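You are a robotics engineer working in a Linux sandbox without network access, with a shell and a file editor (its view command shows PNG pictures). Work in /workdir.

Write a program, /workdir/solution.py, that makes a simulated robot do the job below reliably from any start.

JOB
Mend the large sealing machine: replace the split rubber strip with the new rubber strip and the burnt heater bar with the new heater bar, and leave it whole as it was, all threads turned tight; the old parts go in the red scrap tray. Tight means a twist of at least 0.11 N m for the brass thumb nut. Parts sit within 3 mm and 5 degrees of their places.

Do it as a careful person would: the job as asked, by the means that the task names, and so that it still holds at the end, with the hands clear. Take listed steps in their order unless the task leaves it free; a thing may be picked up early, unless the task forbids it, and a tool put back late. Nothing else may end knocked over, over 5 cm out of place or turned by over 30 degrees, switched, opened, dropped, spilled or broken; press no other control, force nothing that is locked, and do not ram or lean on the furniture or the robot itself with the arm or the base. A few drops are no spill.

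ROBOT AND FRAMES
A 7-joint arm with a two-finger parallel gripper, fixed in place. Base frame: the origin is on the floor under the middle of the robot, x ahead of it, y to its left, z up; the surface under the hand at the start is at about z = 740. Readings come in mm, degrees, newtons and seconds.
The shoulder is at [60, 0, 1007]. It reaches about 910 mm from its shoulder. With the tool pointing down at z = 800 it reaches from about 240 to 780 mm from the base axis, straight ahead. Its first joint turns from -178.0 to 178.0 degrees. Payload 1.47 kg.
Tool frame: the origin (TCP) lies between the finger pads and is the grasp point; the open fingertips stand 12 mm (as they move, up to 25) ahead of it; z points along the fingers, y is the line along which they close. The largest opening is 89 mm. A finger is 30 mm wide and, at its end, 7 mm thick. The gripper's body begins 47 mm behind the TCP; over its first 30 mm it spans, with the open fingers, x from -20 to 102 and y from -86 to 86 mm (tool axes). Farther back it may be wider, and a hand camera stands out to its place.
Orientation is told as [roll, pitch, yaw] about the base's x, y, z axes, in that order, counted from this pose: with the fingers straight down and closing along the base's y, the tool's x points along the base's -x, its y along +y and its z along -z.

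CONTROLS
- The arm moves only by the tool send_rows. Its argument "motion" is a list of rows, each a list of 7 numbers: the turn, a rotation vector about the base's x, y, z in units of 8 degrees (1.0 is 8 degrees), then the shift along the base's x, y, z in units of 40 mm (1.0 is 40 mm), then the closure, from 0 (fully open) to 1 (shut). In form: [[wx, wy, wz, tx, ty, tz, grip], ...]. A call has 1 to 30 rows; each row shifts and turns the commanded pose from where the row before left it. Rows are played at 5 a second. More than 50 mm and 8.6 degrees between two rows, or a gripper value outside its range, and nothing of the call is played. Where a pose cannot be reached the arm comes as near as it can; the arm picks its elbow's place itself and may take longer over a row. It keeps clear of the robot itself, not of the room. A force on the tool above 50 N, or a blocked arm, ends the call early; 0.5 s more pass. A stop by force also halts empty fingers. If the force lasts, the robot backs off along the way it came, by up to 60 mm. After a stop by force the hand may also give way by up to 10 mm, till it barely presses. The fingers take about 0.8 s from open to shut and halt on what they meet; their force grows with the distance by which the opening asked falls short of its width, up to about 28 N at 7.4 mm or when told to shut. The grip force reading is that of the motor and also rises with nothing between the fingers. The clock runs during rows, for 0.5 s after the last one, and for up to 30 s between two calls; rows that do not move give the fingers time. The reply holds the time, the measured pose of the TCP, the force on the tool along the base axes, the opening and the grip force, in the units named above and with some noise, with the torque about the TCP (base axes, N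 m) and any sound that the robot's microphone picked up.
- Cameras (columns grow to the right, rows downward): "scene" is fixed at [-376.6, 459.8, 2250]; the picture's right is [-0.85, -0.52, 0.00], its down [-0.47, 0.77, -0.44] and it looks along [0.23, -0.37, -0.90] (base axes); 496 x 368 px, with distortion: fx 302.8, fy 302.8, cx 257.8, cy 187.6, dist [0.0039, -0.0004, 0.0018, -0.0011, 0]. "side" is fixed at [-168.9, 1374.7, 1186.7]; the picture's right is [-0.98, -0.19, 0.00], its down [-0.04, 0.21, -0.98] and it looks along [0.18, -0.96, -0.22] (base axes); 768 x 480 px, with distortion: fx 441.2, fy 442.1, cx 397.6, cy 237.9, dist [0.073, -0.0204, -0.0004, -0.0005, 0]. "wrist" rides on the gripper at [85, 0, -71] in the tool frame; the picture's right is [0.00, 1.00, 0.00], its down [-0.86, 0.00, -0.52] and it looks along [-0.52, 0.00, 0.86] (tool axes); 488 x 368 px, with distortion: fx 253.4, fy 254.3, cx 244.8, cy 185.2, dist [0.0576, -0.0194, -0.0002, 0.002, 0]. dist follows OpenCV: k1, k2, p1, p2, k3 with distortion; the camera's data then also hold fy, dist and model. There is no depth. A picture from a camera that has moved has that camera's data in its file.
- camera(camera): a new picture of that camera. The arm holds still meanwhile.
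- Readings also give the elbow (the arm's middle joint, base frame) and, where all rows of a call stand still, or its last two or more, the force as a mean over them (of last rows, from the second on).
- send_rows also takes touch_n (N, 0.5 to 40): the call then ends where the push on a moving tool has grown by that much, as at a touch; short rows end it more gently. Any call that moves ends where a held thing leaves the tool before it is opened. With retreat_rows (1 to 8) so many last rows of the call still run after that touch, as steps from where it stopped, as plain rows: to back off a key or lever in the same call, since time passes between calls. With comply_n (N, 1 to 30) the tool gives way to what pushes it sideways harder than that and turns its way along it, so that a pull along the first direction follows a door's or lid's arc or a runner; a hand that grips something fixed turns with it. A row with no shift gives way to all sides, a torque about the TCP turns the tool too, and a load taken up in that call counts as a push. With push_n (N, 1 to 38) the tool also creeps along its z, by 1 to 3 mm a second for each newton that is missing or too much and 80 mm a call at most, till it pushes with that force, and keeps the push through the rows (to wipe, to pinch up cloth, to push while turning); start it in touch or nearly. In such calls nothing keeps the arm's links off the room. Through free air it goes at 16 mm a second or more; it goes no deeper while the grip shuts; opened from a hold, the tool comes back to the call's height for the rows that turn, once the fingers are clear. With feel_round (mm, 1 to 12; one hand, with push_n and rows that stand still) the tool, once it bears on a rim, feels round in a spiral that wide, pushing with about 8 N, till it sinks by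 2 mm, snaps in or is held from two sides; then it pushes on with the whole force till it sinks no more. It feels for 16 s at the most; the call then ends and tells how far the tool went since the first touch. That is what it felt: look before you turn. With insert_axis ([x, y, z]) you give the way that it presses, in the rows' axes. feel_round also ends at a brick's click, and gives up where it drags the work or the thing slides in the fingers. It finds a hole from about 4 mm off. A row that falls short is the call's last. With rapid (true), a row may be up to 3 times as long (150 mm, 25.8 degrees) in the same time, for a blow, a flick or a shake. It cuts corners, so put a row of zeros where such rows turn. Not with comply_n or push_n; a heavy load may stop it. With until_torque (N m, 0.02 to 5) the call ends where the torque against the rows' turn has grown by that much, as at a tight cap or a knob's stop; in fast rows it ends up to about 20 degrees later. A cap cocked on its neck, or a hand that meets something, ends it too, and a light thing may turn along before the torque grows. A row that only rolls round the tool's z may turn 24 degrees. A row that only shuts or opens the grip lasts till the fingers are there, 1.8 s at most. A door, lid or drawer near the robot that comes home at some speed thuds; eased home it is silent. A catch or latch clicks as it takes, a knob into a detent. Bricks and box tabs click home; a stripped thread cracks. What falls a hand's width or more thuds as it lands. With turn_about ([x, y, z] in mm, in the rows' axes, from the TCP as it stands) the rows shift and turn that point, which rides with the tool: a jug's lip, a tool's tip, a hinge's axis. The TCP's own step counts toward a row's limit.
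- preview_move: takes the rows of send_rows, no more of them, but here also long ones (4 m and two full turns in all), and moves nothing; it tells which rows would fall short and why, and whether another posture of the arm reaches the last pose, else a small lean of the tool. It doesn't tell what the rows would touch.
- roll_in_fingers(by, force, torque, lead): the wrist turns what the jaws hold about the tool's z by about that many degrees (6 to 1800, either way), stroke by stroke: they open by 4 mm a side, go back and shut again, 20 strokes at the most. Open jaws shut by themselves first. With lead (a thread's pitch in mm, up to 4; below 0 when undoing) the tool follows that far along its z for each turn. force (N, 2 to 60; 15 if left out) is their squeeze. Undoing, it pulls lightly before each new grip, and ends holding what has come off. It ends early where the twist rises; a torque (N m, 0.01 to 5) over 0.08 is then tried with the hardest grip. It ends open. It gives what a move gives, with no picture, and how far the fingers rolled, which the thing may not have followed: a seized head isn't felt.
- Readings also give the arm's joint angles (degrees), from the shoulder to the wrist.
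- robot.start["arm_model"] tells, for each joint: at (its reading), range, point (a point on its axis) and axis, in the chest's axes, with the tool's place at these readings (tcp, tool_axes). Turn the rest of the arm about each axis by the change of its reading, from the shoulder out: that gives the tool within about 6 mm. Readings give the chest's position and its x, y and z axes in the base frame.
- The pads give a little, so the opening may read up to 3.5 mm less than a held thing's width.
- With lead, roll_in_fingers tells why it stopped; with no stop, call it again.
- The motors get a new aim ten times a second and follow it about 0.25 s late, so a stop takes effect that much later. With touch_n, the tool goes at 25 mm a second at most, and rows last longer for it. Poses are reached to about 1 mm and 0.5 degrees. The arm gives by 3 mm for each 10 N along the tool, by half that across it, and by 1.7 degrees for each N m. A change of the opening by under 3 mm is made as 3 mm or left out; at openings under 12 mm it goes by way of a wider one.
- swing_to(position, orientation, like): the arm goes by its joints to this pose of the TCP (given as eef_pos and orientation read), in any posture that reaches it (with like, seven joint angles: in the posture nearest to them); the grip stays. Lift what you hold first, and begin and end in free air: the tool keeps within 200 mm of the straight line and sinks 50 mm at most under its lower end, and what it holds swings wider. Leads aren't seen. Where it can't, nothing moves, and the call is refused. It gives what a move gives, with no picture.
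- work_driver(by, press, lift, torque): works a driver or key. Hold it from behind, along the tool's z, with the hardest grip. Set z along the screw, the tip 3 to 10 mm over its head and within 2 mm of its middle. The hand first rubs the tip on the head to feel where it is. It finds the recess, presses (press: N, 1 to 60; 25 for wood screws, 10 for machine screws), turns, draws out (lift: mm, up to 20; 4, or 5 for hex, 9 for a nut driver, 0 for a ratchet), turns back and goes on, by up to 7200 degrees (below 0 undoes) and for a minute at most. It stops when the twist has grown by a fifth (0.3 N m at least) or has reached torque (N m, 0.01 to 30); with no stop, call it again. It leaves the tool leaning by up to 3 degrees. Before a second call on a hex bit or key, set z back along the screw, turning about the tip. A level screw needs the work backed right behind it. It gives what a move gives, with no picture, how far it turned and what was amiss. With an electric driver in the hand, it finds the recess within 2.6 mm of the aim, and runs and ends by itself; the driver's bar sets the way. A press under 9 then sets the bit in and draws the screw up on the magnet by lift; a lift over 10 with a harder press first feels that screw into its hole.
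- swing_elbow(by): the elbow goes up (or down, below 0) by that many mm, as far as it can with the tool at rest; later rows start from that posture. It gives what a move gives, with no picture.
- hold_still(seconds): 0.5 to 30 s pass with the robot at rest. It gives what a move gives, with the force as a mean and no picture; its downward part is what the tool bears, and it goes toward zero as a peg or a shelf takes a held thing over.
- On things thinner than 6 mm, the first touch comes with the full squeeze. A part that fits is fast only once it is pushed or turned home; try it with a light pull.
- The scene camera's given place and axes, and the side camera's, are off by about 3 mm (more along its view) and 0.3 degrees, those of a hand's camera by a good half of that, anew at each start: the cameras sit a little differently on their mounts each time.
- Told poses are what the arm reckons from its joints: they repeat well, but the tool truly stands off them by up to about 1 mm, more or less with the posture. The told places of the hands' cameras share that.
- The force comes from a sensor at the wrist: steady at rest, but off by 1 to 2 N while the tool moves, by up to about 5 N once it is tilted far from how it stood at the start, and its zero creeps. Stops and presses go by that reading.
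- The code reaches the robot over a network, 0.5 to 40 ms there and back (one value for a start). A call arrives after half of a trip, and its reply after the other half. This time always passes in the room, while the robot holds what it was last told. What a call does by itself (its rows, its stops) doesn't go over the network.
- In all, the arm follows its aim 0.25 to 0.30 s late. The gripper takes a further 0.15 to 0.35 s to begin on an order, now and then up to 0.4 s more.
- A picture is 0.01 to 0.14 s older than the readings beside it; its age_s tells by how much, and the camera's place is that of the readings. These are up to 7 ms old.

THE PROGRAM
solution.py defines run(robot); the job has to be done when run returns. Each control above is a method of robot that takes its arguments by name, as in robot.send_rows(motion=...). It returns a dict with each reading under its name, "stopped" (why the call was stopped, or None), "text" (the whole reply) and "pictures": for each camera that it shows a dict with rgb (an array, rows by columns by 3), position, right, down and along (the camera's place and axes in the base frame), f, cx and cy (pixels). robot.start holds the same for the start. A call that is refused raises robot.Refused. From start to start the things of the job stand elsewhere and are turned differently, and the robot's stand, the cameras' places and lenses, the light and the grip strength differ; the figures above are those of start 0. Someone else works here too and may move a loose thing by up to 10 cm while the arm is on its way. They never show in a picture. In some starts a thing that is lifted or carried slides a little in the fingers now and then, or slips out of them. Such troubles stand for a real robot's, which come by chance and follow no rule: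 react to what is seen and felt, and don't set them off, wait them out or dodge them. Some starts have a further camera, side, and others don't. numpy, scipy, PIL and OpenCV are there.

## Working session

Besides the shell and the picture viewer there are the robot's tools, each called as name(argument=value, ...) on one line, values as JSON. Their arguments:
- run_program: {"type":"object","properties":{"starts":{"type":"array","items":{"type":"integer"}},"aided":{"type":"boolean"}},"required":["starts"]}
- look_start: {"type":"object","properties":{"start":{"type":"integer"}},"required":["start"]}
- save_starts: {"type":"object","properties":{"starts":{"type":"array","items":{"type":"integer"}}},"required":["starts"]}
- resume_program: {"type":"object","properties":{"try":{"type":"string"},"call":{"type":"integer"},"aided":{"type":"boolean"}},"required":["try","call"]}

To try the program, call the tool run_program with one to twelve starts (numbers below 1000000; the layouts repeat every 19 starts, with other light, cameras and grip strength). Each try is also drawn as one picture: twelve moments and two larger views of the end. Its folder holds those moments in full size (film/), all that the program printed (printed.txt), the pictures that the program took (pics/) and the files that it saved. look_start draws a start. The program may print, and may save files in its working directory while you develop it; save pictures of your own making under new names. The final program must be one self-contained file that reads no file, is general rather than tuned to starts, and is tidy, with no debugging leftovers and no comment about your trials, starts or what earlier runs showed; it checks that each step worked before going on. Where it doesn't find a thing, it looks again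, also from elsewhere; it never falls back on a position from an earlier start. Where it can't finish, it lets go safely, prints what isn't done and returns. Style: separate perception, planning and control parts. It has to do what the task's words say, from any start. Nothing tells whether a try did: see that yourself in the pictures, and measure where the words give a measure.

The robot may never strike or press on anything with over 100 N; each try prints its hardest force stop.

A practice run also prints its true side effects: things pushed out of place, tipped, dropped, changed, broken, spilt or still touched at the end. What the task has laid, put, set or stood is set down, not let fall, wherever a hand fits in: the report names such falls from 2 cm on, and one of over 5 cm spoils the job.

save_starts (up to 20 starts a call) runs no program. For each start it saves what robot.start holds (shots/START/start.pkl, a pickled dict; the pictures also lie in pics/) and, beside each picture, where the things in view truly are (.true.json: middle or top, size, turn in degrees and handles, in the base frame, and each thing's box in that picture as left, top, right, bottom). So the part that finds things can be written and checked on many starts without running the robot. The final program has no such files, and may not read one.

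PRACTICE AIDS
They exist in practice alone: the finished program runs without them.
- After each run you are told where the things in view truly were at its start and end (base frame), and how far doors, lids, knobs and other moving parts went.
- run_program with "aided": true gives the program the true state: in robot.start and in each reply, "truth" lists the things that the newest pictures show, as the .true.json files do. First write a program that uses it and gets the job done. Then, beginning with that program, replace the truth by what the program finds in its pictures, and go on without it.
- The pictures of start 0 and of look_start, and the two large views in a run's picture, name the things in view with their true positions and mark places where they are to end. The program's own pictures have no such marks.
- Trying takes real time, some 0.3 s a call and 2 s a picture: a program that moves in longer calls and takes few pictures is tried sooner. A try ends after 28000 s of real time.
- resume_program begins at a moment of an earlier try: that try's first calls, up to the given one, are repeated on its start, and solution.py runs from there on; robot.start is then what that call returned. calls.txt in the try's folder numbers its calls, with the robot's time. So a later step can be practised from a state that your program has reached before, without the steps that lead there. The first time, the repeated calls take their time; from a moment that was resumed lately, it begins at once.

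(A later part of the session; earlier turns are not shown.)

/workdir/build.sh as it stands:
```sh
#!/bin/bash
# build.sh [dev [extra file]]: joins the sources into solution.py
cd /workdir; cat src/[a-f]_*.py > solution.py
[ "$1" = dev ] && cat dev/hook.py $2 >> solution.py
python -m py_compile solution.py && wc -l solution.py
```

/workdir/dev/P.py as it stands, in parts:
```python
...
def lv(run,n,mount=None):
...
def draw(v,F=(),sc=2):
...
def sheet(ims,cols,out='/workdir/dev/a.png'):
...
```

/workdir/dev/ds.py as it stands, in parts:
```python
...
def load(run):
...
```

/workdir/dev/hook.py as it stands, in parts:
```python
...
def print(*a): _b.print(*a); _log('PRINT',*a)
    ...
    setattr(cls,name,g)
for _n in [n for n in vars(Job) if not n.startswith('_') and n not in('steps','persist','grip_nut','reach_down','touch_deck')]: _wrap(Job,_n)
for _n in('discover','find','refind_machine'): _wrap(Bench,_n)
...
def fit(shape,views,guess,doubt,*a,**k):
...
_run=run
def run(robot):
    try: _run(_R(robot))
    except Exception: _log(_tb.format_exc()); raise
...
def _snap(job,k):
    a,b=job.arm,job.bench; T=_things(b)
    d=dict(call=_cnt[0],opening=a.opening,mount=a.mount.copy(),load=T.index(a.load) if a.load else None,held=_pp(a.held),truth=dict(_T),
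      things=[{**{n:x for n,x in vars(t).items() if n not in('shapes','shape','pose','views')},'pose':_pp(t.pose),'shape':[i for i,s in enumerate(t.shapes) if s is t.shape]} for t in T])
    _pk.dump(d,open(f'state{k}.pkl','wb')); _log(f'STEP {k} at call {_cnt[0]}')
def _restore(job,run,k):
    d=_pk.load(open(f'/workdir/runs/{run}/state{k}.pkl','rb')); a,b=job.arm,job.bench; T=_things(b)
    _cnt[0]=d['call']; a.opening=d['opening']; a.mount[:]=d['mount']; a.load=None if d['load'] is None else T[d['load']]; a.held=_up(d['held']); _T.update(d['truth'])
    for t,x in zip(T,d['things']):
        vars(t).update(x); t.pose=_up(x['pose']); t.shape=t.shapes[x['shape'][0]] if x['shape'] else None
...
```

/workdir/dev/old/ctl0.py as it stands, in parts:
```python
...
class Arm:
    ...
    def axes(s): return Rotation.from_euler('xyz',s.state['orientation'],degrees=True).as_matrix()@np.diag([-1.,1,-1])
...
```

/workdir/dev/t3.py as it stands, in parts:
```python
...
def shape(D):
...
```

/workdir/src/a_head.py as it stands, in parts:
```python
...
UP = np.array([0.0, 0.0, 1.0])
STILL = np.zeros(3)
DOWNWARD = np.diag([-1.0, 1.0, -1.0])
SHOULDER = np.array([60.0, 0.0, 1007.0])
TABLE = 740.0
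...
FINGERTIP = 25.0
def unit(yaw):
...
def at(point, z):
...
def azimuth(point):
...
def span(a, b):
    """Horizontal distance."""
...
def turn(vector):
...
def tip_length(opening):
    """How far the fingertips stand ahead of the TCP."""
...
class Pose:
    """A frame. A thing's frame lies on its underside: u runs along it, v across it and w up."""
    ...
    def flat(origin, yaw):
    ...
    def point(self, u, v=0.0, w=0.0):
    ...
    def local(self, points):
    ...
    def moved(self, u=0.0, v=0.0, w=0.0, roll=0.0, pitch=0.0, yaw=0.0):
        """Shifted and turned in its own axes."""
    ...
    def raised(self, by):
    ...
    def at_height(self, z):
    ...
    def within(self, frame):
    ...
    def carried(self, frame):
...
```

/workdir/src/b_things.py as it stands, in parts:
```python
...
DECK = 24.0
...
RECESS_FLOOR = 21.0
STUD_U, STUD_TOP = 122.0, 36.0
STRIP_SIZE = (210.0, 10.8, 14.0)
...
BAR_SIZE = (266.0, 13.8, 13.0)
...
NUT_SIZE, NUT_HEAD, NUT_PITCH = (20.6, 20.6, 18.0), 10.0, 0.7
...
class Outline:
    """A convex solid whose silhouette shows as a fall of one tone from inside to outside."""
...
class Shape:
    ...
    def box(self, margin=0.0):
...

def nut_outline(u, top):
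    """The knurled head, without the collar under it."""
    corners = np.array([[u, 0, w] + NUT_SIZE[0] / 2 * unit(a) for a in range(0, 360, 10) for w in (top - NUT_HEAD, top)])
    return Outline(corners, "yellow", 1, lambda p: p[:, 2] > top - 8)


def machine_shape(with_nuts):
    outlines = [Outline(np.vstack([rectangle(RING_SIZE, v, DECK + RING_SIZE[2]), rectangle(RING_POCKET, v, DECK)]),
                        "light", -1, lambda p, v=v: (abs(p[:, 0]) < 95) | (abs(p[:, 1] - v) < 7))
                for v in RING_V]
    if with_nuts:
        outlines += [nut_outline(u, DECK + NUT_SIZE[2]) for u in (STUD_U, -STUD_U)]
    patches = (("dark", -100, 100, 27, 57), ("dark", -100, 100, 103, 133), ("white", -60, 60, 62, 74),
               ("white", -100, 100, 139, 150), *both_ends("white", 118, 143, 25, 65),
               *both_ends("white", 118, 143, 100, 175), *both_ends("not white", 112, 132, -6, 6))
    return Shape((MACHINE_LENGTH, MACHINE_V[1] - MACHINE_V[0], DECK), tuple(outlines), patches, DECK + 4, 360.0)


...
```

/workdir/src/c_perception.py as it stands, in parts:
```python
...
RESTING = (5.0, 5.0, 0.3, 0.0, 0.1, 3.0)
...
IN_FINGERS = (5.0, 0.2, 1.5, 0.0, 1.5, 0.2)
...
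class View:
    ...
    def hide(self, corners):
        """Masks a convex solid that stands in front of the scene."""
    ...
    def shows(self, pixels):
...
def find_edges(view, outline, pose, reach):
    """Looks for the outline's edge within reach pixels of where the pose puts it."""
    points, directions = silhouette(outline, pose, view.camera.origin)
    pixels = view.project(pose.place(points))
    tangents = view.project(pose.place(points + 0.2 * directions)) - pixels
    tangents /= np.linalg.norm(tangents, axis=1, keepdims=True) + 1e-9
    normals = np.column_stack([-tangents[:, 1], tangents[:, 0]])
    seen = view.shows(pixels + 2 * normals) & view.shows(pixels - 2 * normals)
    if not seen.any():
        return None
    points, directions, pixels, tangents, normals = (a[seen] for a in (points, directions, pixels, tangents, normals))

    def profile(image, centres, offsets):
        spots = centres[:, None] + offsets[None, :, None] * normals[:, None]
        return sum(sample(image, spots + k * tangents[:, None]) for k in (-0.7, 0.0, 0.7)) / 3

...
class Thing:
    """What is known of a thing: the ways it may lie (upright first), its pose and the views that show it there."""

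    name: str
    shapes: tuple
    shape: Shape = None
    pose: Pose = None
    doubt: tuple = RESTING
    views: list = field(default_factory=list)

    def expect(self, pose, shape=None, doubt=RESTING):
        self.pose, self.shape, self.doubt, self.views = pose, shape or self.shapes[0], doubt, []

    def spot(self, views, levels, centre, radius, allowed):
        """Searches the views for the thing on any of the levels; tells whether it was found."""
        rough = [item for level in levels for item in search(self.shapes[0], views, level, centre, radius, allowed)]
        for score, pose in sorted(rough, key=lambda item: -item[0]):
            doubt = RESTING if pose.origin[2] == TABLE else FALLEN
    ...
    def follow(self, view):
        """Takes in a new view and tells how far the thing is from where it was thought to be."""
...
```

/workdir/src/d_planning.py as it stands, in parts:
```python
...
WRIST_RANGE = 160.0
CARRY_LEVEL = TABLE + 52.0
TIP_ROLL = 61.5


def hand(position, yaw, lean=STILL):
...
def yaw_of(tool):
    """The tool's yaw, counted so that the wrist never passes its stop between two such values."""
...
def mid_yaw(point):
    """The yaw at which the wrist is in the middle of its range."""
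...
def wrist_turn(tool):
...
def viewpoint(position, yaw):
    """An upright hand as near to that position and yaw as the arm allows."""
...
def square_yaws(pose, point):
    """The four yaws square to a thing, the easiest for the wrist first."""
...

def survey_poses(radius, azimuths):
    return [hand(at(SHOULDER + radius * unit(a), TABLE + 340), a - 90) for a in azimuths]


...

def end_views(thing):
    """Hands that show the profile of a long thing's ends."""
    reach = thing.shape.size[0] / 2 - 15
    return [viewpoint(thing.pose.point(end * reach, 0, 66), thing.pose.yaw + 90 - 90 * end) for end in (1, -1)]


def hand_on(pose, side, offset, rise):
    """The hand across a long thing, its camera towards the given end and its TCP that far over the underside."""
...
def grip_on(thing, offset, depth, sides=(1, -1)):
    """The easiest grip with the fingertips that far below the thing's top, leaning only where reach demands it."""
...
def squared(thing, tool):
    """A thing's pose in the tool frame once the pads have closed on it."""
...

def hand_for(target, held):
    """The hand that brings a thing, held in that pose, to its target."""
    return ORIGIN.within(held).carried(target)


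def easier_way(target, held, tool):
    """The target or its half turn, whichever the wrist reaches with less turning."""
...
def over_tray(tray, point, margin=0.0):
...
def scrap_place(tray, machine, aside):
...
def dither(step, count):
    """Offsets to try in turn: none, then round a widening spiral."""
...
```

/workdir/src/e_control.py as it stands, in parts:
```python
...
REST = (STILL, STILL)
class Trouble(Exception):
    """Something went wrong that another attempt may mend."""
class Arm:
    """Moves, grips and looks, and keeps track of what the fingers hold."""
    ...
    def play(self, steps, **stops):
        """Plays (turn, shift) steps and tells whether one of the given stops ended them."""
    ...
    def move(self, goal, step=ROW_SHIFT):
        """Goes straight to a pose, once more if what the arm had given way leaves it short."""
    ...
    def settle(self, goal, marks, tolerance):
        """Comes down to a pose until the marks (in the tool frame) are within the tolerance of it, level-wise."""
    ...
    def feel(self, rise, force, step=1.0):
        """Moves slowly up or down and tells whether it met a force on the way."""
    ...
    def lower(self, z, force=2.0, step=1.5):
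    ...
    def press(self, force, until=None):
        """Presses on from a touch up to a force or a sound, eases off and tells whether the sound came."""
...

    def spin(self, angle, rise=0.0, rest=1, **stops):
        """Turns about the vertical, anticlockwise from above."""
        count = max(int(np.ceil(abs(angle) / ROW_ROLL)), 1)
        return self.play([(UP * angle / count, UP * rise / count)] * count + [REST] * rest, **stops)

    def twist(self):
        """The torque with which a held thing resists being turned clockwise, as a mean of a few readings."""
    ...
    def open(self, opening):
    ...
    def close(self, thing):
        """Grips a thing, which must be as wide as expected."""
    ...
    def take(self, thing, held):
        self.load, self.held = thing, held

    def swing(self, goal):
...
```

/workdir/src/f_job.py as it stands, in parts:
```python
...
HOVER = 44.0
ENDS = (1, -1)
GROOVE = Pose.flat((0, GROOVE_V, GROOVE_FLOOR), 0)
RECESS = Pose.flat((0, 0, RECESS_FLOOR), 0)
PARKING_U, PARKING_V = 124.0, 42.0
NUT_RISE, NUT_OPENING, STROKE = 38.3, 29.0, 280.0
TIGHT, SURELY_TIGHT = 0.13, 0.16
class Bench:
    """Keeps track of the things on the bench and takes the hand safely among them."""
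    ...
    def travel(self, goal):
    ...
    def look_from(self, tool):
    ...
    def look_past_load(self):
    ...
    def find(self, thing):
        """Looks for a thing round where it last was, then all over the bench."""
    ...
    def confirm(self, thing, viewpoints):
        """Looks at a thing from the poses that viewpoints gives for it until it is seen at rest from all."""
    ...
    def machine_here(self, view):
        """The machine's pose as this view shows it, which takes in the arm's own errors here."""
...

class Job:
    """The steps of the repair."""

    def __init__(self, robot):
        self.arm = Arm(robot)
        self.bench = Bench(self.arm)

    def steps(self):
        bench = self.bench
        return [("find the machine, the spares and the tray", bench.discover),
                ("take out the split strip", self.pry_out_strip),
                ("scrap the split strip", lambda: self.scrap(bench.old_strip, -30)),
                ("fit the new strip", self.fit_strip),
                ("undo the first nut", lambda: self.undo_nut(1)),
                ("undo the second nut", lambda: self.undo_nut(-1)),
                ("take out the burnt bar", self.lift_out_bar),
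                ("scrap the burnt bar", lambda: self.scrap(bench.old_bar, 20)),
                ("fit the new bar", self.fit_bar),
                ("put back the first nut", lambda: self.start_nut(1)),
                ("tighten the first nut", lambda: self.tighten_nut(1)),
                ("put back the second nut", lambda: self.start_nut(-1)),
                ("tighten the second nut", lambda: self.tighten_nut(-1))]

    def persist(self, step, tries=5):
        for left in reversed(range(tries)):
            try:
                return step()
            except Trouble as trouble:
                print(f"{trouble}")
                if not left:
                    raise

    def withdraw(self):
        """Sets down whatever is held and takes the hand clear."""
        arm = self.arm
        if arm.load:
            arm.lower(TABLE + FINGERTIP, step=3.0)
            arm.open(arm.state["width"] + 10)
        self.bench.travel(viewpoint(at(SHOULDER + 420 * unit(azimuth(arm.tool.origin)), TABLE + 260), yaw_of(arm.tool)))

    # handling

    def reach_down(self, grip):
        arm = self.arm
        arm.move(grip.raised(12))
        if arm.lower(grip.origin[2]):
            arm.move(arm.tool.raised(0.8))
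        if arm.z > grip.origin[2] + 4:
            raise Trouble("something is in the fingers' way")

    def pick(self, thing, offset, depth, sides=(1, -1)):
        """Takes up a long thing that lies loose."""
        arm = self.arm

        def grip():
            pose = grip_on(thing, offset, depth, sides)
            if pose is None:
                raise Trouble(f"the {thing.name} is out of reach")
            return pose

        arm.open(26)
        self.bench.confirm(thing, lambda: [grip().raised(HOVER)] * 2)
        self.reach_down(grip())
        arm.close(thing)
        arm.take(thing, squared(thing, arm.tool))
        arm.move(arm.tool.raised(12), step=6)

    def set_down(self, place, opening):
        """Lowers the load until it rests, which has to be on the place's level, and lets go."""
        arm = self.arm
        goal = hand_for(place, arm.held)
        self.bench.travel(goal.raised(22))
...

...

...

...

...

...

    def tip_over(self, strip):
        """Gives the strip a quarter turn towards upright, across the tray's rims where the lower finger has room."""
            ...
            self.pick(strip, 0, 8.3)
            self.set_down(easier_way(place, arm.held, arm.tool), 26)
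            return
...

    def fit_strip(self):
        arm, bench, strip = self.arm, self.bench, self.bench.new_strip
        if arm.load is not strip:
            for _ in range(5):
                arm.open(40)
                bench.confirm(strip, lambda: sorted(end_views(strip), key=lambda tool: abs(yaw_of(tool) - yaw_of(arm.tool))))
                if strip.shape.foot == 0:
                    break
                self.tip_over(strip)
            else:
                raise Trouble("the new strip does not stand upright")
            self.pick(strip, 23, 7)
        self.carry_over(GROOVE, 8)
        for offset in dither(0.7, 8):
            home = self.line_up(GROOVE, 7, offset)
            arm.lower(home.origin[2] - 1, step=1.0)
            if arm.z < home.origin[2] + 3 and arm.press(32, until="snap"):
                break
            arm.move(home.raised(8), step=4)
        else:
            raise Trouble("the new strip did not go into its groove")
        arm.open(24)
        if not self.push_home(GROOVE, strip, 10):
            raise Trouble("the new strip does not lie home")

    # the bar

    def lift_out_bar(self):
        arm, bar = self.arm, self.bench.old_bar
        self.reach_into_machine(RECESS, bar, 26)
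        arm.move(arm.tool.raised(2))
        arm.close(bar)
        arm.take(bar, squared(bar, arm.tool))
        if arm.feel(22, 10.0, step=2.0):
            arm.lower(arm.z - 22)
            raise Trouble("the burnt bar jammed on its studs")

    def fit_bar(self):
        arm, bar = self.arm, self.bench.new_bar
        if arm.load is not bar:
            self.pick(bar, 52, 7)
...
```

```bash
cd /workdir && grep -A3 'reach_into' runs/017_start*/log.txt | head -0; grep -h 'touch.*w 2[346]\.' runs/017_start*/log.txt | grep stopped | cut -c1-130 | head -20; grep -h 'touch.*w 0\.0' runs/017_start*/log.txt | cut -c1-130; cat > dev/t7.py <<'E'
exec(open('/workdir/dev/P.py').read())
sheet([draw(lv('017_start2',n),[],2) for n in (34,35)],2)
E
python dev/t7.py
```

```text
  . #45 7r d[0.0 0.0 -7.9] touch t82 p 465.0 220.1 789.0 o 0.2 -0.1 -94.1 F -0.2 -0.1 0.4 T 0.00 0.01 0.00 w 24.0 q7 -34 stopped i
 . #51 6r d[0.0 0.0 -6.5] touch t90 p 464.6 218.5 789.1 o 0.1 0.6 -93.8 F 0.0 0.3 0.6 T -0.03 0.02 0.00 w 24.0 q7 -35 stopped in r
  . #45 7r d[0.0 0.0 -8.2] touch t79 p 613.4 312.3 789.4 o 0.2 0.2 -96.2 F 0.4 0.5 0.3 T -0.05 0.03 0.00 w 24.4 q7 -45 stopped in 
 . #51 5r d[0.0 0.0 -4.7] touch t86 p 614.0 312.5 789.6 o -0.2 1.0 -96.3 F -0.4 -0.1 0.5 T -0.02 -0.01 0.00 w 24.0 q7 -46 stopped 
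   . #86 9r d[0.0 0.0 -11.9] touch t150 p 757.3 301.3 768.9 o 15.1 -0.3 -106.9 F -1.1 0.1 0.5 T -0.03 -0.11 0.04 w 26.0 q7 -39 sto
   . #109 10r d[0.0 0.0 -12.0] touch t190 p 757.1 301.1 769.2 o 15.4 -0.3 -107.0 F -1.0 0.2 0.5 T -0.05 -0.08 0.02 w 26.0 q7 -39 s
  . #322 7r d[0.0 0.0 -7.8] touch t551 p 453.5 330.7 789.4 o -0.1 -0.1 -96.1 F 0.0 0.0 0.4 T 0.01 0.01 0.00 w 26.8 q7 -33 stopped 
  . #45 6r d[0.0 0.0 -7.4] touch t85 p 553.2 235.2 788.9 o 0.1 -0.1 -98.3 F 0.5 0.0 1.1 T 0.00 0.07 0.01 w 23.9 q7 -38 stopped in 
 . #50 7r d[0.0 0.0 -7.9] touch t92 p 553.3 235.4 789.2 o 0.3 0.0 -98.2 F 0.2 -0.4 1.1 T 0.06 0.04 0.00 w 23.9 q7 -38 stopped in r
  . #182 8r d[0.0 0.0 -9.8] touch t297 p 622.5 393.1 798.6 o 0.0 0.0 -96.3 F -0.3 -0.1 0.8 T -0.02 0.02 0.00 w 0.0 q7 -49 stopped 
  . #192 8r d[0.0 0.0 -10.5] touch t309 p 604.4 233.6 798.7 o 0.0 0.0 -96.7 F -0.2 0.1 0.7 T -0.01 0.03 0.01 w 0.0 q7 -60 stopped 
  . #363 8r d[0.0 0.0 -9.3] touch t618 p 462.8 410.0 801.3 o 0.1 0.0 -96.3 F 0.5 0.4 0.8 T -0.02 0.04 0.00 w 0.0 q7 -27 stopped in
  . #372 8r d[0.0 0.0 -9.5] touch t628 p 445.8 250.8 801.0 o 0.1 0.0 -96.3 F 0.2 0.2 0.3 T -0.03 0.04 0.00 w 0.0 q7 -43 stopped in
  . #100 8r d[0.0 0.0 -10.1] touch t172 p 564.8 314.6 798.0 o 0.0 0.0 -98.1 F 0.6 0.3 0.9 T -0.03 0.08 -0.01 w 0.0 q7 -32 stopped 
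  . #108 8r d[0.0 0.0 -9.9] touch t182 p 542.2 155.9 798.0 o -0.1 0.2 -98.0 F 0.4 0.0 1.1 T 0.01 0.07 -0.01 w 0.0 q7 -48 stopped i
  . #271 8r d[0.0 0.0 -9.8] touch t492 p 407.4 336.1 800.8 o 0.1 -0.1 -98.1 F -0.2 -0.4 0.3 T 0.07 -0.04 0.00 w 0.0 q7 -30 stopped
  . #280 8r d[0.0 0.0 -9.9] touch t503 p 384.0 178.5 798.2 o 0.2 0.0 -98.0 F -0.1 0.1 0.4 T -0.02 -0.01 0.00 w 0.0 q7 -53 stopped 
```

View /workdir/dev/a.png

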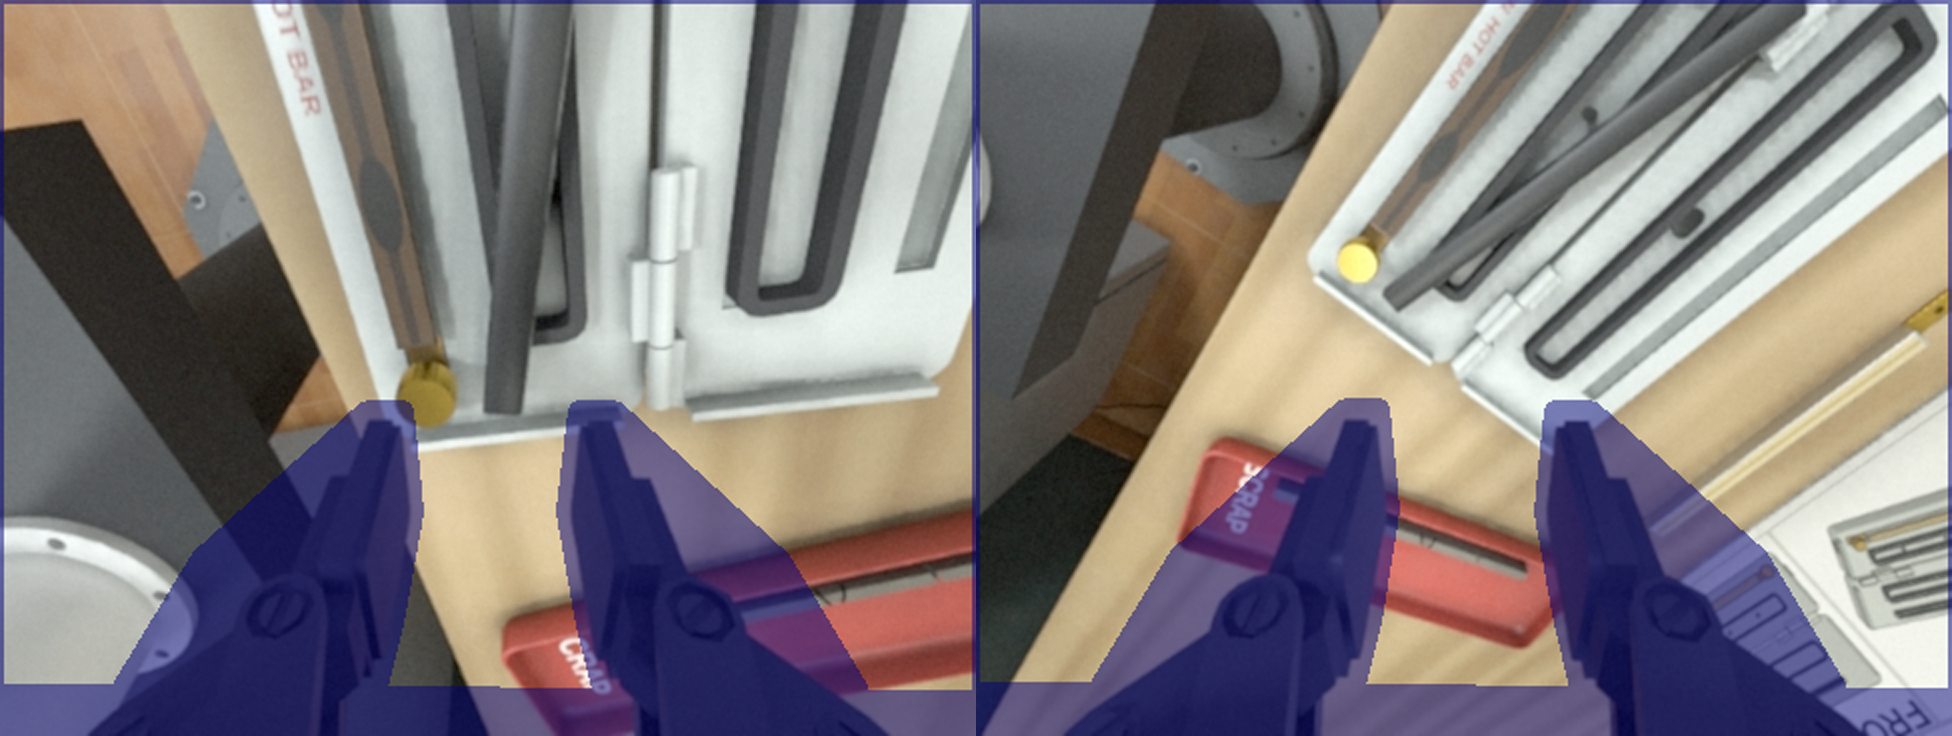

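```bash
cd /workdir && python - <<'E'
import re
def sub(f,a,b,n=1):
    s=open(f).read(); assert s.count(a)>=1,(f,a); open(f,'w').write(s.replace(a,b) if n==0 else s.replace(a,b,n))
B,C,D,E_,F=[f'src/{x}.py' for x in('b_things','c_perception','d_planning','e_control','f_job')]
sub(B,'''def nut_outline(u, top):
    """The knurled head, without the collar under it."""
    corners = np.array([[u, 0, w] + NUT_SIZE[0] / 2 * unit(a) for a in range(0, 360, 10) for w in (top - NUT_HEAD, top)])
    return Outline(corners, "yellow", 1, lambda p: p[:, 2] > top - 8)
''','''def nut_outline(u, top, where=None):
    """The knurled head, without the collar under it."""
    rim = [[u, 0, w] + NUT_SIZE[0] / 2 * unit(a) for a in range(0, 360, 10) for w in (top - NUT_HEAD, top)]
    return Outline(np.array(rim), "yellow", 1, where)
''')
sub(B,'''        outlines += [nut_outline(u, DECK + NUT_SIZE[2]) for u in (STUD_U, -STUD_U)]''',
'''        top = DECK + NUT_SIZE[2]
        outlines += [nut_outline(u, top, lambda p: p[:, 2] > top - 8) for u in (STUD_U, -STUD_U)]''')
sub(C,'seen = view.shows(pixels + 2 * normals) & view.shows(pixels - 2 * normals)','seen = view.shows(pixels + 3 * normals) & view.shows(pixels - 3 * normals)')
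sub(C,'''    doubt: tuple = RESTING
    views''','''    doubt: tuple = RESTING
    loose: bool = False
    views''')
sub(E_,'''    def spin(self, angle''','''    def rub(self, radius, depth):
        """Presses that much deeper and circles on the spot."""
        path = [radius * min(2 * t, 1, 8 * (1 - t)) * unit(1080 * t) for t in np.linspace(0, 1, 28)]
        self.play([(STILL, -depth * UP)] + [(STILL, step) for step in np.diff(path, axis=0)] + [REST])

    def spin(self, angle''')
sub(E_,'''        self.load, self.held = thing, held
''','''        self.load, self.held, thing.loose = thing, held, True
''')
sub(D,'''def survey_poses(''','''def screwing_yaws(machine, point, way):
    """The wrist's first and last yaw for turning a nut, anticlockwise for way 1; the one at which the nut is
    free of its thread is square to the machine."""
    middle = mid_yaw(point)
    square = max(yaw for yaw in square_yaws(machine, point) if yaw < middle + WRIST_RANGE - 8)
    return (middle - STROKE / 2, square)[::way]


def survey_poses(''')
sub(D,'TIP_ROLL = 61.5','TIP_ROLL = 61.5\nSTROKE = 280.0')
s=open(F).read()
head=s[:s.index('class Job:')].replace('NUT_RISE, NUT_OPENING, STROKE = 38.3, 29.0, 280.0','NUT_RISE, NUT_OPENING = 38.3, 29.0')
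tip=s[s.index('    def tip_over('):s.index('    def fit_strip(')]
job='''class Job:
    """The steps of the repair. Each can be begun again after a trouble, from wherever that left things."""

    def __init__(self, robot):
        self.arm = Arm(robot)
        self.bench = Bench(self.arm)
        self.deck_error = 0.0

    def steps(self):
        bench = self.bench
        return [("find the machine, the spares and the tray", bench.discover),
                ("scrap the split strip", lambda: self.scrap(bench.old_strip, self.pry_out_strip, (-26, -18))),
                ("put in the new strip", self.fit_strip),
                ("press the new strip home", self.press_strip),
                ("undo the first nut", lambda: self.undo_nut(1)),
                ("undo the second nut", lambda: self.undo_nut(-1)),
                ("scrap the burnt bar", lambda: self.scrap(bench.old_bar, self.lift_out_bar, (20, 8))),
                ("put in the new bar", self.fit_bar),
                ("bed the new bar in its recess", self.bed_bar),
                ("put back the first nut", lambda: self.start_nut(1)),
                ("tighten the first nut", lambda: self.tighten_nut(1)),
                ("put back the second nut", lambda: self.start_nut(-1)),
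                ("tighten the second nut", lambda: self.tighten_nut(-1))]

    def persist(self, step, tries=5):
        for left in reversed(range(tries)):
            try:
                return step()
            except Trouble as trouble:
                print(f"{trouble}")
                if not left:
                    raise

    def withdraw(self):
        """Sets down whatever is held and takes the hand clear."""
        arm = self.arm
        if arm.load:
            arm.lower(TABLE + FINGERTIP, step=3.0)
            arm.open(arm.state["width"] + 10)
        self.bench.travel(viewpoint(at(SHOULDER + 420 * unit(azimuth(arm.tool.origin)), TABLE + 260), yaw_of(arm.tool)))

    # handling

    def reach_down(self, grip):
        arm = self.arm
        slack = 3.5 + arm.opening / 2 * abs(grip.axes[2, 1])
        arm.move(grip.raised(12))
        if arm.lower(grip.origin[2]):
            blocked = arm.z > grip.origin[2] + slack
            arm.move(arm.tool.raised(12 if blocked else 0.8))
            if blocked:
                raise Trouble("something is in the fingers' way")

    def pick(self, thing, offset, depth, sides=(1, -1)):
        """Takes up a long thing that lies loose."""
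        arm = self.arm

        def grip():
            pose = grip_on(thing, offset, depth, sides)
            if pose is None:
                raise Trouble(f"the {thing.name} is out of reach")
            return pose

        arm.open(26)
        self.bench.confirm(thing, lambda: [grip().raised(HOVER)] * 2)
        self.reach_down(grip())
        arm.close(thing)
        arm.take(thing, squared(thing, arm.tool))
        arm.move(arm.tool.raised(12), step=6)

    def set_down(self, goal, opening):
        """Lowers the load from over the hand's goal until it rests, and lets go unless it rests too high."""
        arm = self.arm
        over = arm.tool
        arm.lower(goal.origin[2] - 4)
        if arm.z > goal.origin[2] + 7:
            arm.move(over)
            return False
        arm.open(opening)
        arm.move(arm.tool.raised(20))
        return True

    def reach_into_machine(self, seat, thing, opening):
        """Puts the open fingers round the middle of a part in its seat, their tips just over the deck."""
        arm, bench = self.arm, self.bench
        arm.open(opening)
        thing.expect(seat.carried(bench.machine.pose))
        side = min(ENDS, key=lambda side: wrist_turn(hand_on(thing.pose, side, 0, 0)))
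        view = bench.look_from(hand_on(thing.pose, side, 60, 85))
        thing.expect(seat.carried(bench.machine_here(view)))
        grip = hand_on(thing.pose, side, 0, DECK - seat.origin[2] + FINGERTIP)
        bench.travel(grip.raised(14))
        self.touch_deck(grip)
        self.deck_error = arm.z - grip.origin[2]
        return grip

    def touch_deck(self, grip):
        arm = self.arm
        arm.settle(grip.raised(5), np.zeros((1, 3)), 0.8)
        if not arm.lower(grip.origin[2] - 3) or arm.z > grip.origin[2] + 3:
            raise Trouble("the fingers did not come down on the deck")

    def sight(self, seat, clearance):
        """Tells the hand's pose that puts the load in its seat, from one view of both.

        The view is taken with the load's end beyond the seat's, so that their edges cannot be confused.
        """
        arm, bench = self.arm, self.bench
        target = easier_way(seat.carried(bench.machine.pose), arm.held, arm.tool)
        seat = target.within(bench.machine.pose)
        view = bench.look_from(hand_for(target, arm.held).moved(u=14).raised(clearance + 2))
        result = fit(arm.load.shape, [view], arm.held.carried(view.tool), IN_FINGERS)
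        if result.good:
            arm.held = levelled(result.pose.within(view.tool))
        view.hide(arm.held.carried(view.tool).place(arm.load.shape.box(margin=3)))
        return hand_for(seat.carried(bench.machine_here(view)), arm.held)

    def feel_into(self, seat, clearance, depth, force):
        """Tries the load on its seat and round about, until it sinks to that depth over it."""
        arm = self.arm
        for attempt, offset in enumerate(dither(0.6, 12)):
            if attempt % 4 == 0:
                home = self.sight(seat, clearance)
            marks = arm.held.place(np.array([[STUD_U, 0, 0], [-STUD_U, 0, 0]]))
            arm.settle(home.moved(*offset).raised(clearance), marks, 0.4)
            arm.lower(home.origin[2] + depth - 2, force, step=0.7)
            if arm.z < home.origin[2] + depth:
                return home
            arm.move(home.raised(clearance + 2), step=4)
        raise Trouble(f"the {arm.load.name} did not go into its place")

    def touch_top(self, seat, height, u):
        """Comes down on a part with the shut fingertips and tells how much too high it lies there."""
        arm, bench = self.arm, self.bench
        top = seat.carried(bench.machine.pose).moved(u, 0, height + self.deck_error)
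        side = min(ENDS, key=lambda side: abs(yaw_of(hand_on(top, side, 0, 0)) - yaw_of(arm.tool)))
        touch = hand_on(top, side, 0, tip_length(0))
        arm.move(arm.tool.at_height(max(arm.z, touch.origin[2] + 12)))
        arm.open(0)
        bench.travel(touch.raised(8))
        arm.lower(touch.origin[2] - 3)
        return arm.z - touch.origin[2]

    def scrap(self, thing, take_out, slots):
        arm, bench, tray = self.arm, self.bench, self.bench.tray
        if not thing.loose:
            take_out()
        elif arm.load is not thing:
            bench.find(thing)
            if over_tray(tray.pose, thing.pose.origin) and thing.pose.origin[2] < TABLE + 10:
                return
            self.pick(thing, 0, 8)

        def goal():
            place = scrap_place(tray.pose, bench.machine.pose, slot)
            return hand_for(easier_way(place, arm.held, arm.tool), arm.held)

        for slot in slots:
            bench.confirm(tray, lambda: [goal().at_height(CARRY_LEVEL + arm.held.origin[2])])
            bench.travel(goal().raised(22))
            if self.set_down(goal(), thing.shape.size[1] + 8):
                return
        raise Trouble(f"the {thing.name} came down on something")

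    # the strip

    def pry_out_strip(self):
        """Levers the strip out of its groove over a corner of the fingertips."""
        arm, strip = self.arm, self.bench.old_strip
        grip = self.reach_into_machine(GROOVE, strip, 24)
        arm.close(strip)
        arm.sounds = ""
        fulcrum = grip.axes @ (-15.0, 0.0, FINGERTIP)
        for _ in range(8):
            arm.play([(grip.axes[:, 1] * 2, STILL)], turn_about=fulcrum.tolist())
            if "pop" in arm.sounds:
                break
        arm.open(24)
        self.touch_deck(grip)
        arm.move(arm.tool.raised(1))
        arm.close(strip)
        held = squared(strip, arm.tool)
        if arm.feel(12, 3.0, step=2.0):
            raise Trouble("the split strip is still fast in its groove")
        arm.take(strip, held)

'''+tip.replace("self.set_down(easier_way(place, arm.held, arm.tool), 26)","""goal = hand_for(easier_way(place, arm.held, arm.tool), arm.held)
            bench.travel(goal.raised(20))
            if not self.set_down(goal, 26):
                raise Trouble(f"the {strip.name} came down on something")""")+'''    def fit_strip(self):
        arm, bench, strip = self.arm, self.bench, self.bench.new_strip
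        if arm.load is not strip:
            for _ in range(5):
                arm.open(40)
                bench.confirm(strip, lambda: end_views(strip, arm.tool))
                if strip.shape.foot == 0:
                    break
                self.tip_over(strip)
            else:
                raise Trouble("the new strip does not stand upright")
            self.pick(strip, 23, 7)
        home = self.feel_into(GROOVE, 7, 2.6, 2.0)
        arm.lower(home.origin[2] - 3, step=1.0)
        if not arm.press(32, until="snap"):
            arm.move(home.raised(9), step=4)
            raise Trouble("the new strip did not snap into its groove")
        arm.open(24)

    def press_strip(self):
        errors = []
        for u in (80, -80):
            error = self.touch_top(GROOVE, STRIP_SIZE[2], u)
            before = self.arm.z
            self.arm.press(10 if error < 1.2 else 25)
            errors.append(error + self.arm.z - before)
        if max(map(abs, errors)) > 1.8:
            raise Trouble("the new strip does not lie home")

    # the bar

    def lift_out_bar(self):
        arm, bar = self.arm, self.bench.old_bar
        self.reach_into_machine(RECESS, bar, 26)
        arm.move(arm.tool.raised(2))
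        arm.close(bar)
        grip = arm.tool
        arm.take(bar, squared(bar, grip))
        if arm.feel(22, 10.0, step=2.0):
            arm.lower(grip.origin[2])
            arm.open(26)
            bar.loose = False
            raise Trouble("the burnt bar jammed on its studs")

    def fit_bar(self):
        arm, bar = self.arm, self.bench.new_bar
        if arm.load is not bar:
            self.pick(bar, 52, 7)
        home = self.feel_into(RECESS, STUD_TOP - RECESS_FLOOR + 3, 10, 1.2)
        arm.lower(home.origin[2] - 2, force=4.0, step=1.0)
        arm.open(26)

    def bed_bar(self):
        """Rubs the bar's ends in turn until it has dropped off the rim of its recess."""
        errors = []
        for u in (85, -85) * 4:
            errors.append(self.touch_top(RECESS, BAR_SIZE[2], u))
            if len(errors) > 1 and max(map(abs, errors[-2:])) < 1.1:
                return
            if max(errors[-2:]) >= 1.1:
                self.arm.rub(2.2, 2.5)
        raise Trouble("the new bar does not lie home")

    # the nuts

    def look_at_stud(self, end):
        """The stud's foot on the deck's level, as seen from over it."""
        bench = self.bench
        spot = bench.machine.pose.point(end * STUD_U, 0, 90)
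        bench.travel(hand(spot, square_yaws(bench.machine.pose, spot)[0]))
        return bench.machine_here(bench.look_past_load()).moved(end * STUD_U, 0, DECK)

    def grip_nut(self, nut, yaw):
        """Takes a fresh grip on a nut that is on its stud, and tells the torque reading from before it."""
        arm, grip = self.arm, hand(nut.pose.point(0, 0, NUT_RISE), yaw)
        arm.open(NUT_OPENING)
        if span(arm.tool.origin, grip.origin) > 3 or arm.z > grip.origin[2] + 7:
            self.bench.travel(grip.raised(12))
            self.reach_down(grip)
        else:
            arm.spin(yaw - yaw_of(arm.tool))
        if np.linalg.norm(arm.tool.origin - grip.origin) > 0.6:
            arm.move(grip)
        self.free_twists.append(arm.state["ft_torque"][2])
        arm.close(nut)

    def undo_nut(self, end):
        arm, bench, nut = self.arm, self.bench, self.bench.nuts[end]
        if not nut.loose:
            arm.open(NUT_OPENING)
            stud = self.look_at_stud(end)
            first, last = screwing_yaws(stud, stud.origin, 1)
            for _ in range(20):
                nut.expect(stud)
                self.grip_nut(nut, first)
                arm.spin(last - first, rise=NUT_PITCH * (last - first) / 360)
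                if not arm.feel(5, 3.0):
                    break
            else:
                raise Trouble("the nut does not come off")
            arm.take(nut, Pose(UP * (NUT_RISE - 4.4), DOWNWARD))
        elif arm.load is not nut:
            bench.find(nut)
            self.pick_nut(nut, yaw_of(arm.tool))
        spot = bench.machine.pose.point(end * PARKING_U, PARKING_V, DECK)
        goal = hand(spot + UP * arm.held.origin[2], yaw_of(arm.tool))
        self.carry_nut(goal)
        if not self.set_down(goal, 27):
            raise Trouble("the nut came down on something")
        nut.expect(Pose.flat(at(nut.pose.origin, spot[2]), bench.machine.pose.yaw))

    def carry_nut(self, goal):
        """Takes the nut over a place, just clear of the studs."""
        arm = self.arm
        height = self.bench.machine.pose.origin[2] + STUD_TOP + arm.held.origin[2] + 4
        if arm.z < height - 1 and arm.feel(height - arm.z, 5.0, step=2.0):
            raise Trouble("the nut caught on something")
        arm.follow([goal.at_height(height)], step=20)

    def pick_nut(self, nut, yaw):
        """Takes up a loose nut; two grips at right angles tell just where it is in the fingers."""
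        arm, bench, rise = self.arm, self.bench, NUT_RISE - 2
        yaw = min(square_yaws(bench.machine.pose, nut.pose.origin), key=lambda square: abs(square - yaw))
        before = yaw - 90 * np.sign(yaw - mid_yaw(nut.pose.origin))
        arm.open(27)
        bench.confirm(nut, lambda: [hand(nut.pose.point(0, 0, rise + 30), before)] * 2)
        self.reach_down(hand(nut.pose.point(0, 0, rise), before))
        arm.close(nut)
        tool = arm.tool
        centre = nut.pose.origin - tool.axes[:, 1] * tool.local(nut.pose.origin)[1]
        arm.open(27)
        grip = hand(centre + UP * rise, yaw)
        arm.follow([tool.raised(4), grip.raised(4), grip])
        arm.close(nut)
        arm.take(nut, Pose(arm.tool.local(centre) * (1, 0, 1), DOWNWARD))

    def start_nut(self, end):
        """Feels the nut onto its stud and turns it until the thread holds it."""
        arm, nut = self.arm, self.bench.nuts[end]
        stud = self.look_at_stud(end)
        first, last = screwing_yaws(stud, stud.origin, -1)
        if arm.load is not nut:
            self.pick_nut(nut, first)
        top = stud.origin + UP * (STUD_TOP - DECK)
        for offset in dither(0.5, 10):
            goal = hand(top + offset - hand(STILL, first).place(arm.held.origin), first)
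            self.carry_nut(goal)
            arm.settle(goal.raised(2), arm.held.origin[None], 0.3)
            arm.lower(goal.origin[2] - 10, force=1.5, step=0.6)
            if arm.z < goal.origin[2] - 4:
                break
        else:
            raise Trouble("the nut did not go over its stud")
        for _ in range(3):
            arm.play([(STILL, -1.2 * UP), REST])
            arm.spin(last - first, rise=NUT_PITCH * (last - first) / 360)
            if arm.feel(4, 2.5, step=0.7):
                arm.open(NUT_OPENING)
                nut.expect(stud)
                return
            arm.spin(first - last)
            arm.lower(goal.origin[2] - 10, force=1.5, step=0.6)
        raise Trouble("the nut did not take on its thread")

    def tighten_nut(self, end):
        """Runs the nut down and turns it on in small steps while measuring the twist."""
        arm, nut = self.arm, self.bench.nuts[end]
        stud = nut.pose
        first = mid_yaw(stud.origin) + STROKE / 2
        for _ in range(16):
            nut.expect(stud)
            self.grip_nut(nut, first)
            if not arm.spin(-STROKE, rise=-NUT_PITCH * STROKE / 360, until_torque=0.05):
                continue
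            twists = []
            while yaw_of(arm.tool) > first - STROKE - 10:
                arm.spin(-8)
                twists.append(arm.twist() - np.median(self.free_twists[-6:]))
                if twists[-1] > SURELY_TIGHT or (len(twists) > 7 and np.median(twists[-8:]) > TIGHT):
                    arm.open(NUT_OPENING)
                    if abs(self.touch_top(RECESS, DECK - RECESS_FLOOR + NUT_SIZE[2], end * STUD_U)) > 1.5:
                        raise Trouble("the nut is not down on the bar")
                    return
        raise Trouble("the nut does not get tight")


'''
job=job.replace("        self.deck_error = 0.0\n","        self.deck_error = 0.0\n        self.free_twists = []\n")
open(F,'w').write(head+job+s[s.index('def run(robot)'):])
sub(D,'''def end_views(thing):
    """Hands that show the profile of a long thing's ends."""
    reach = thing.shape.size[0] / 2 - 15
    return [viewpoint(thing.pose.point(end * reach, 0, 66), thing.pose.yaw + 90 - 90 * end) for end in (1, -1)]
''','''def end_views(thing, tool):
    """Hands that show the profile of a long thing's ends, the nearer turn first."""
    reach = thing.shape.size[0] / 2 - 15
    hands = [viewpoint(thing.pose.point(end * reach, 0, 66), thing.pose.yaw + 90 - 90 * end) for end in (1, -1)]
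    return sorted(hands, key=lambda other: abs(yaw_of(other) - yaw_of(tool)))
''')
sub(D,'''def hand_for(''','''def levelled(held):
    """A held thing's measured pose, taken to be square to the fingers unless it is clearly pitched."""
    square = np.round(held.axes)
    pitch = Rotation.from_matrix(square.T @ held.axes).as_rotvec(degrees=True)[1]
    return Pose(held.origin, square @ turn([0, pitch if abs(pitch) > 1.0 else 0, 0]))


def hand_for(''')
E
sed -i "s/for _n in \[n for n in vars(Job) if not n.startswith('_') and n not in('steps','persist','grip_nut','reach_down','touch_deck')\]: _wrap(Job,_n)/for _n in [n for n in vars(Job) if not n.startswith('_') and n not in('steps','persist','grip_nut','reach_down','touch_deck','touch_top')]: _wrap(Job,_n)\n_wrap(Job,'touch_top',lambda s,r,*a:f'{r:.2f}')/" dev/hook.py
sed -i "s/d=dict(call=_cnt\[0\],/d=dict(job={n:x for n,x in vars(job).items() if n not in('arm','bench')},call=_cnt[0],/; s/    _cnt\[0\]=d\['call'\];/    vars(job).update(d['job']); _cnt[0]=d['call'];/" dev/hook.py
./build.sh dev
```

```text
1531 solution.py
```

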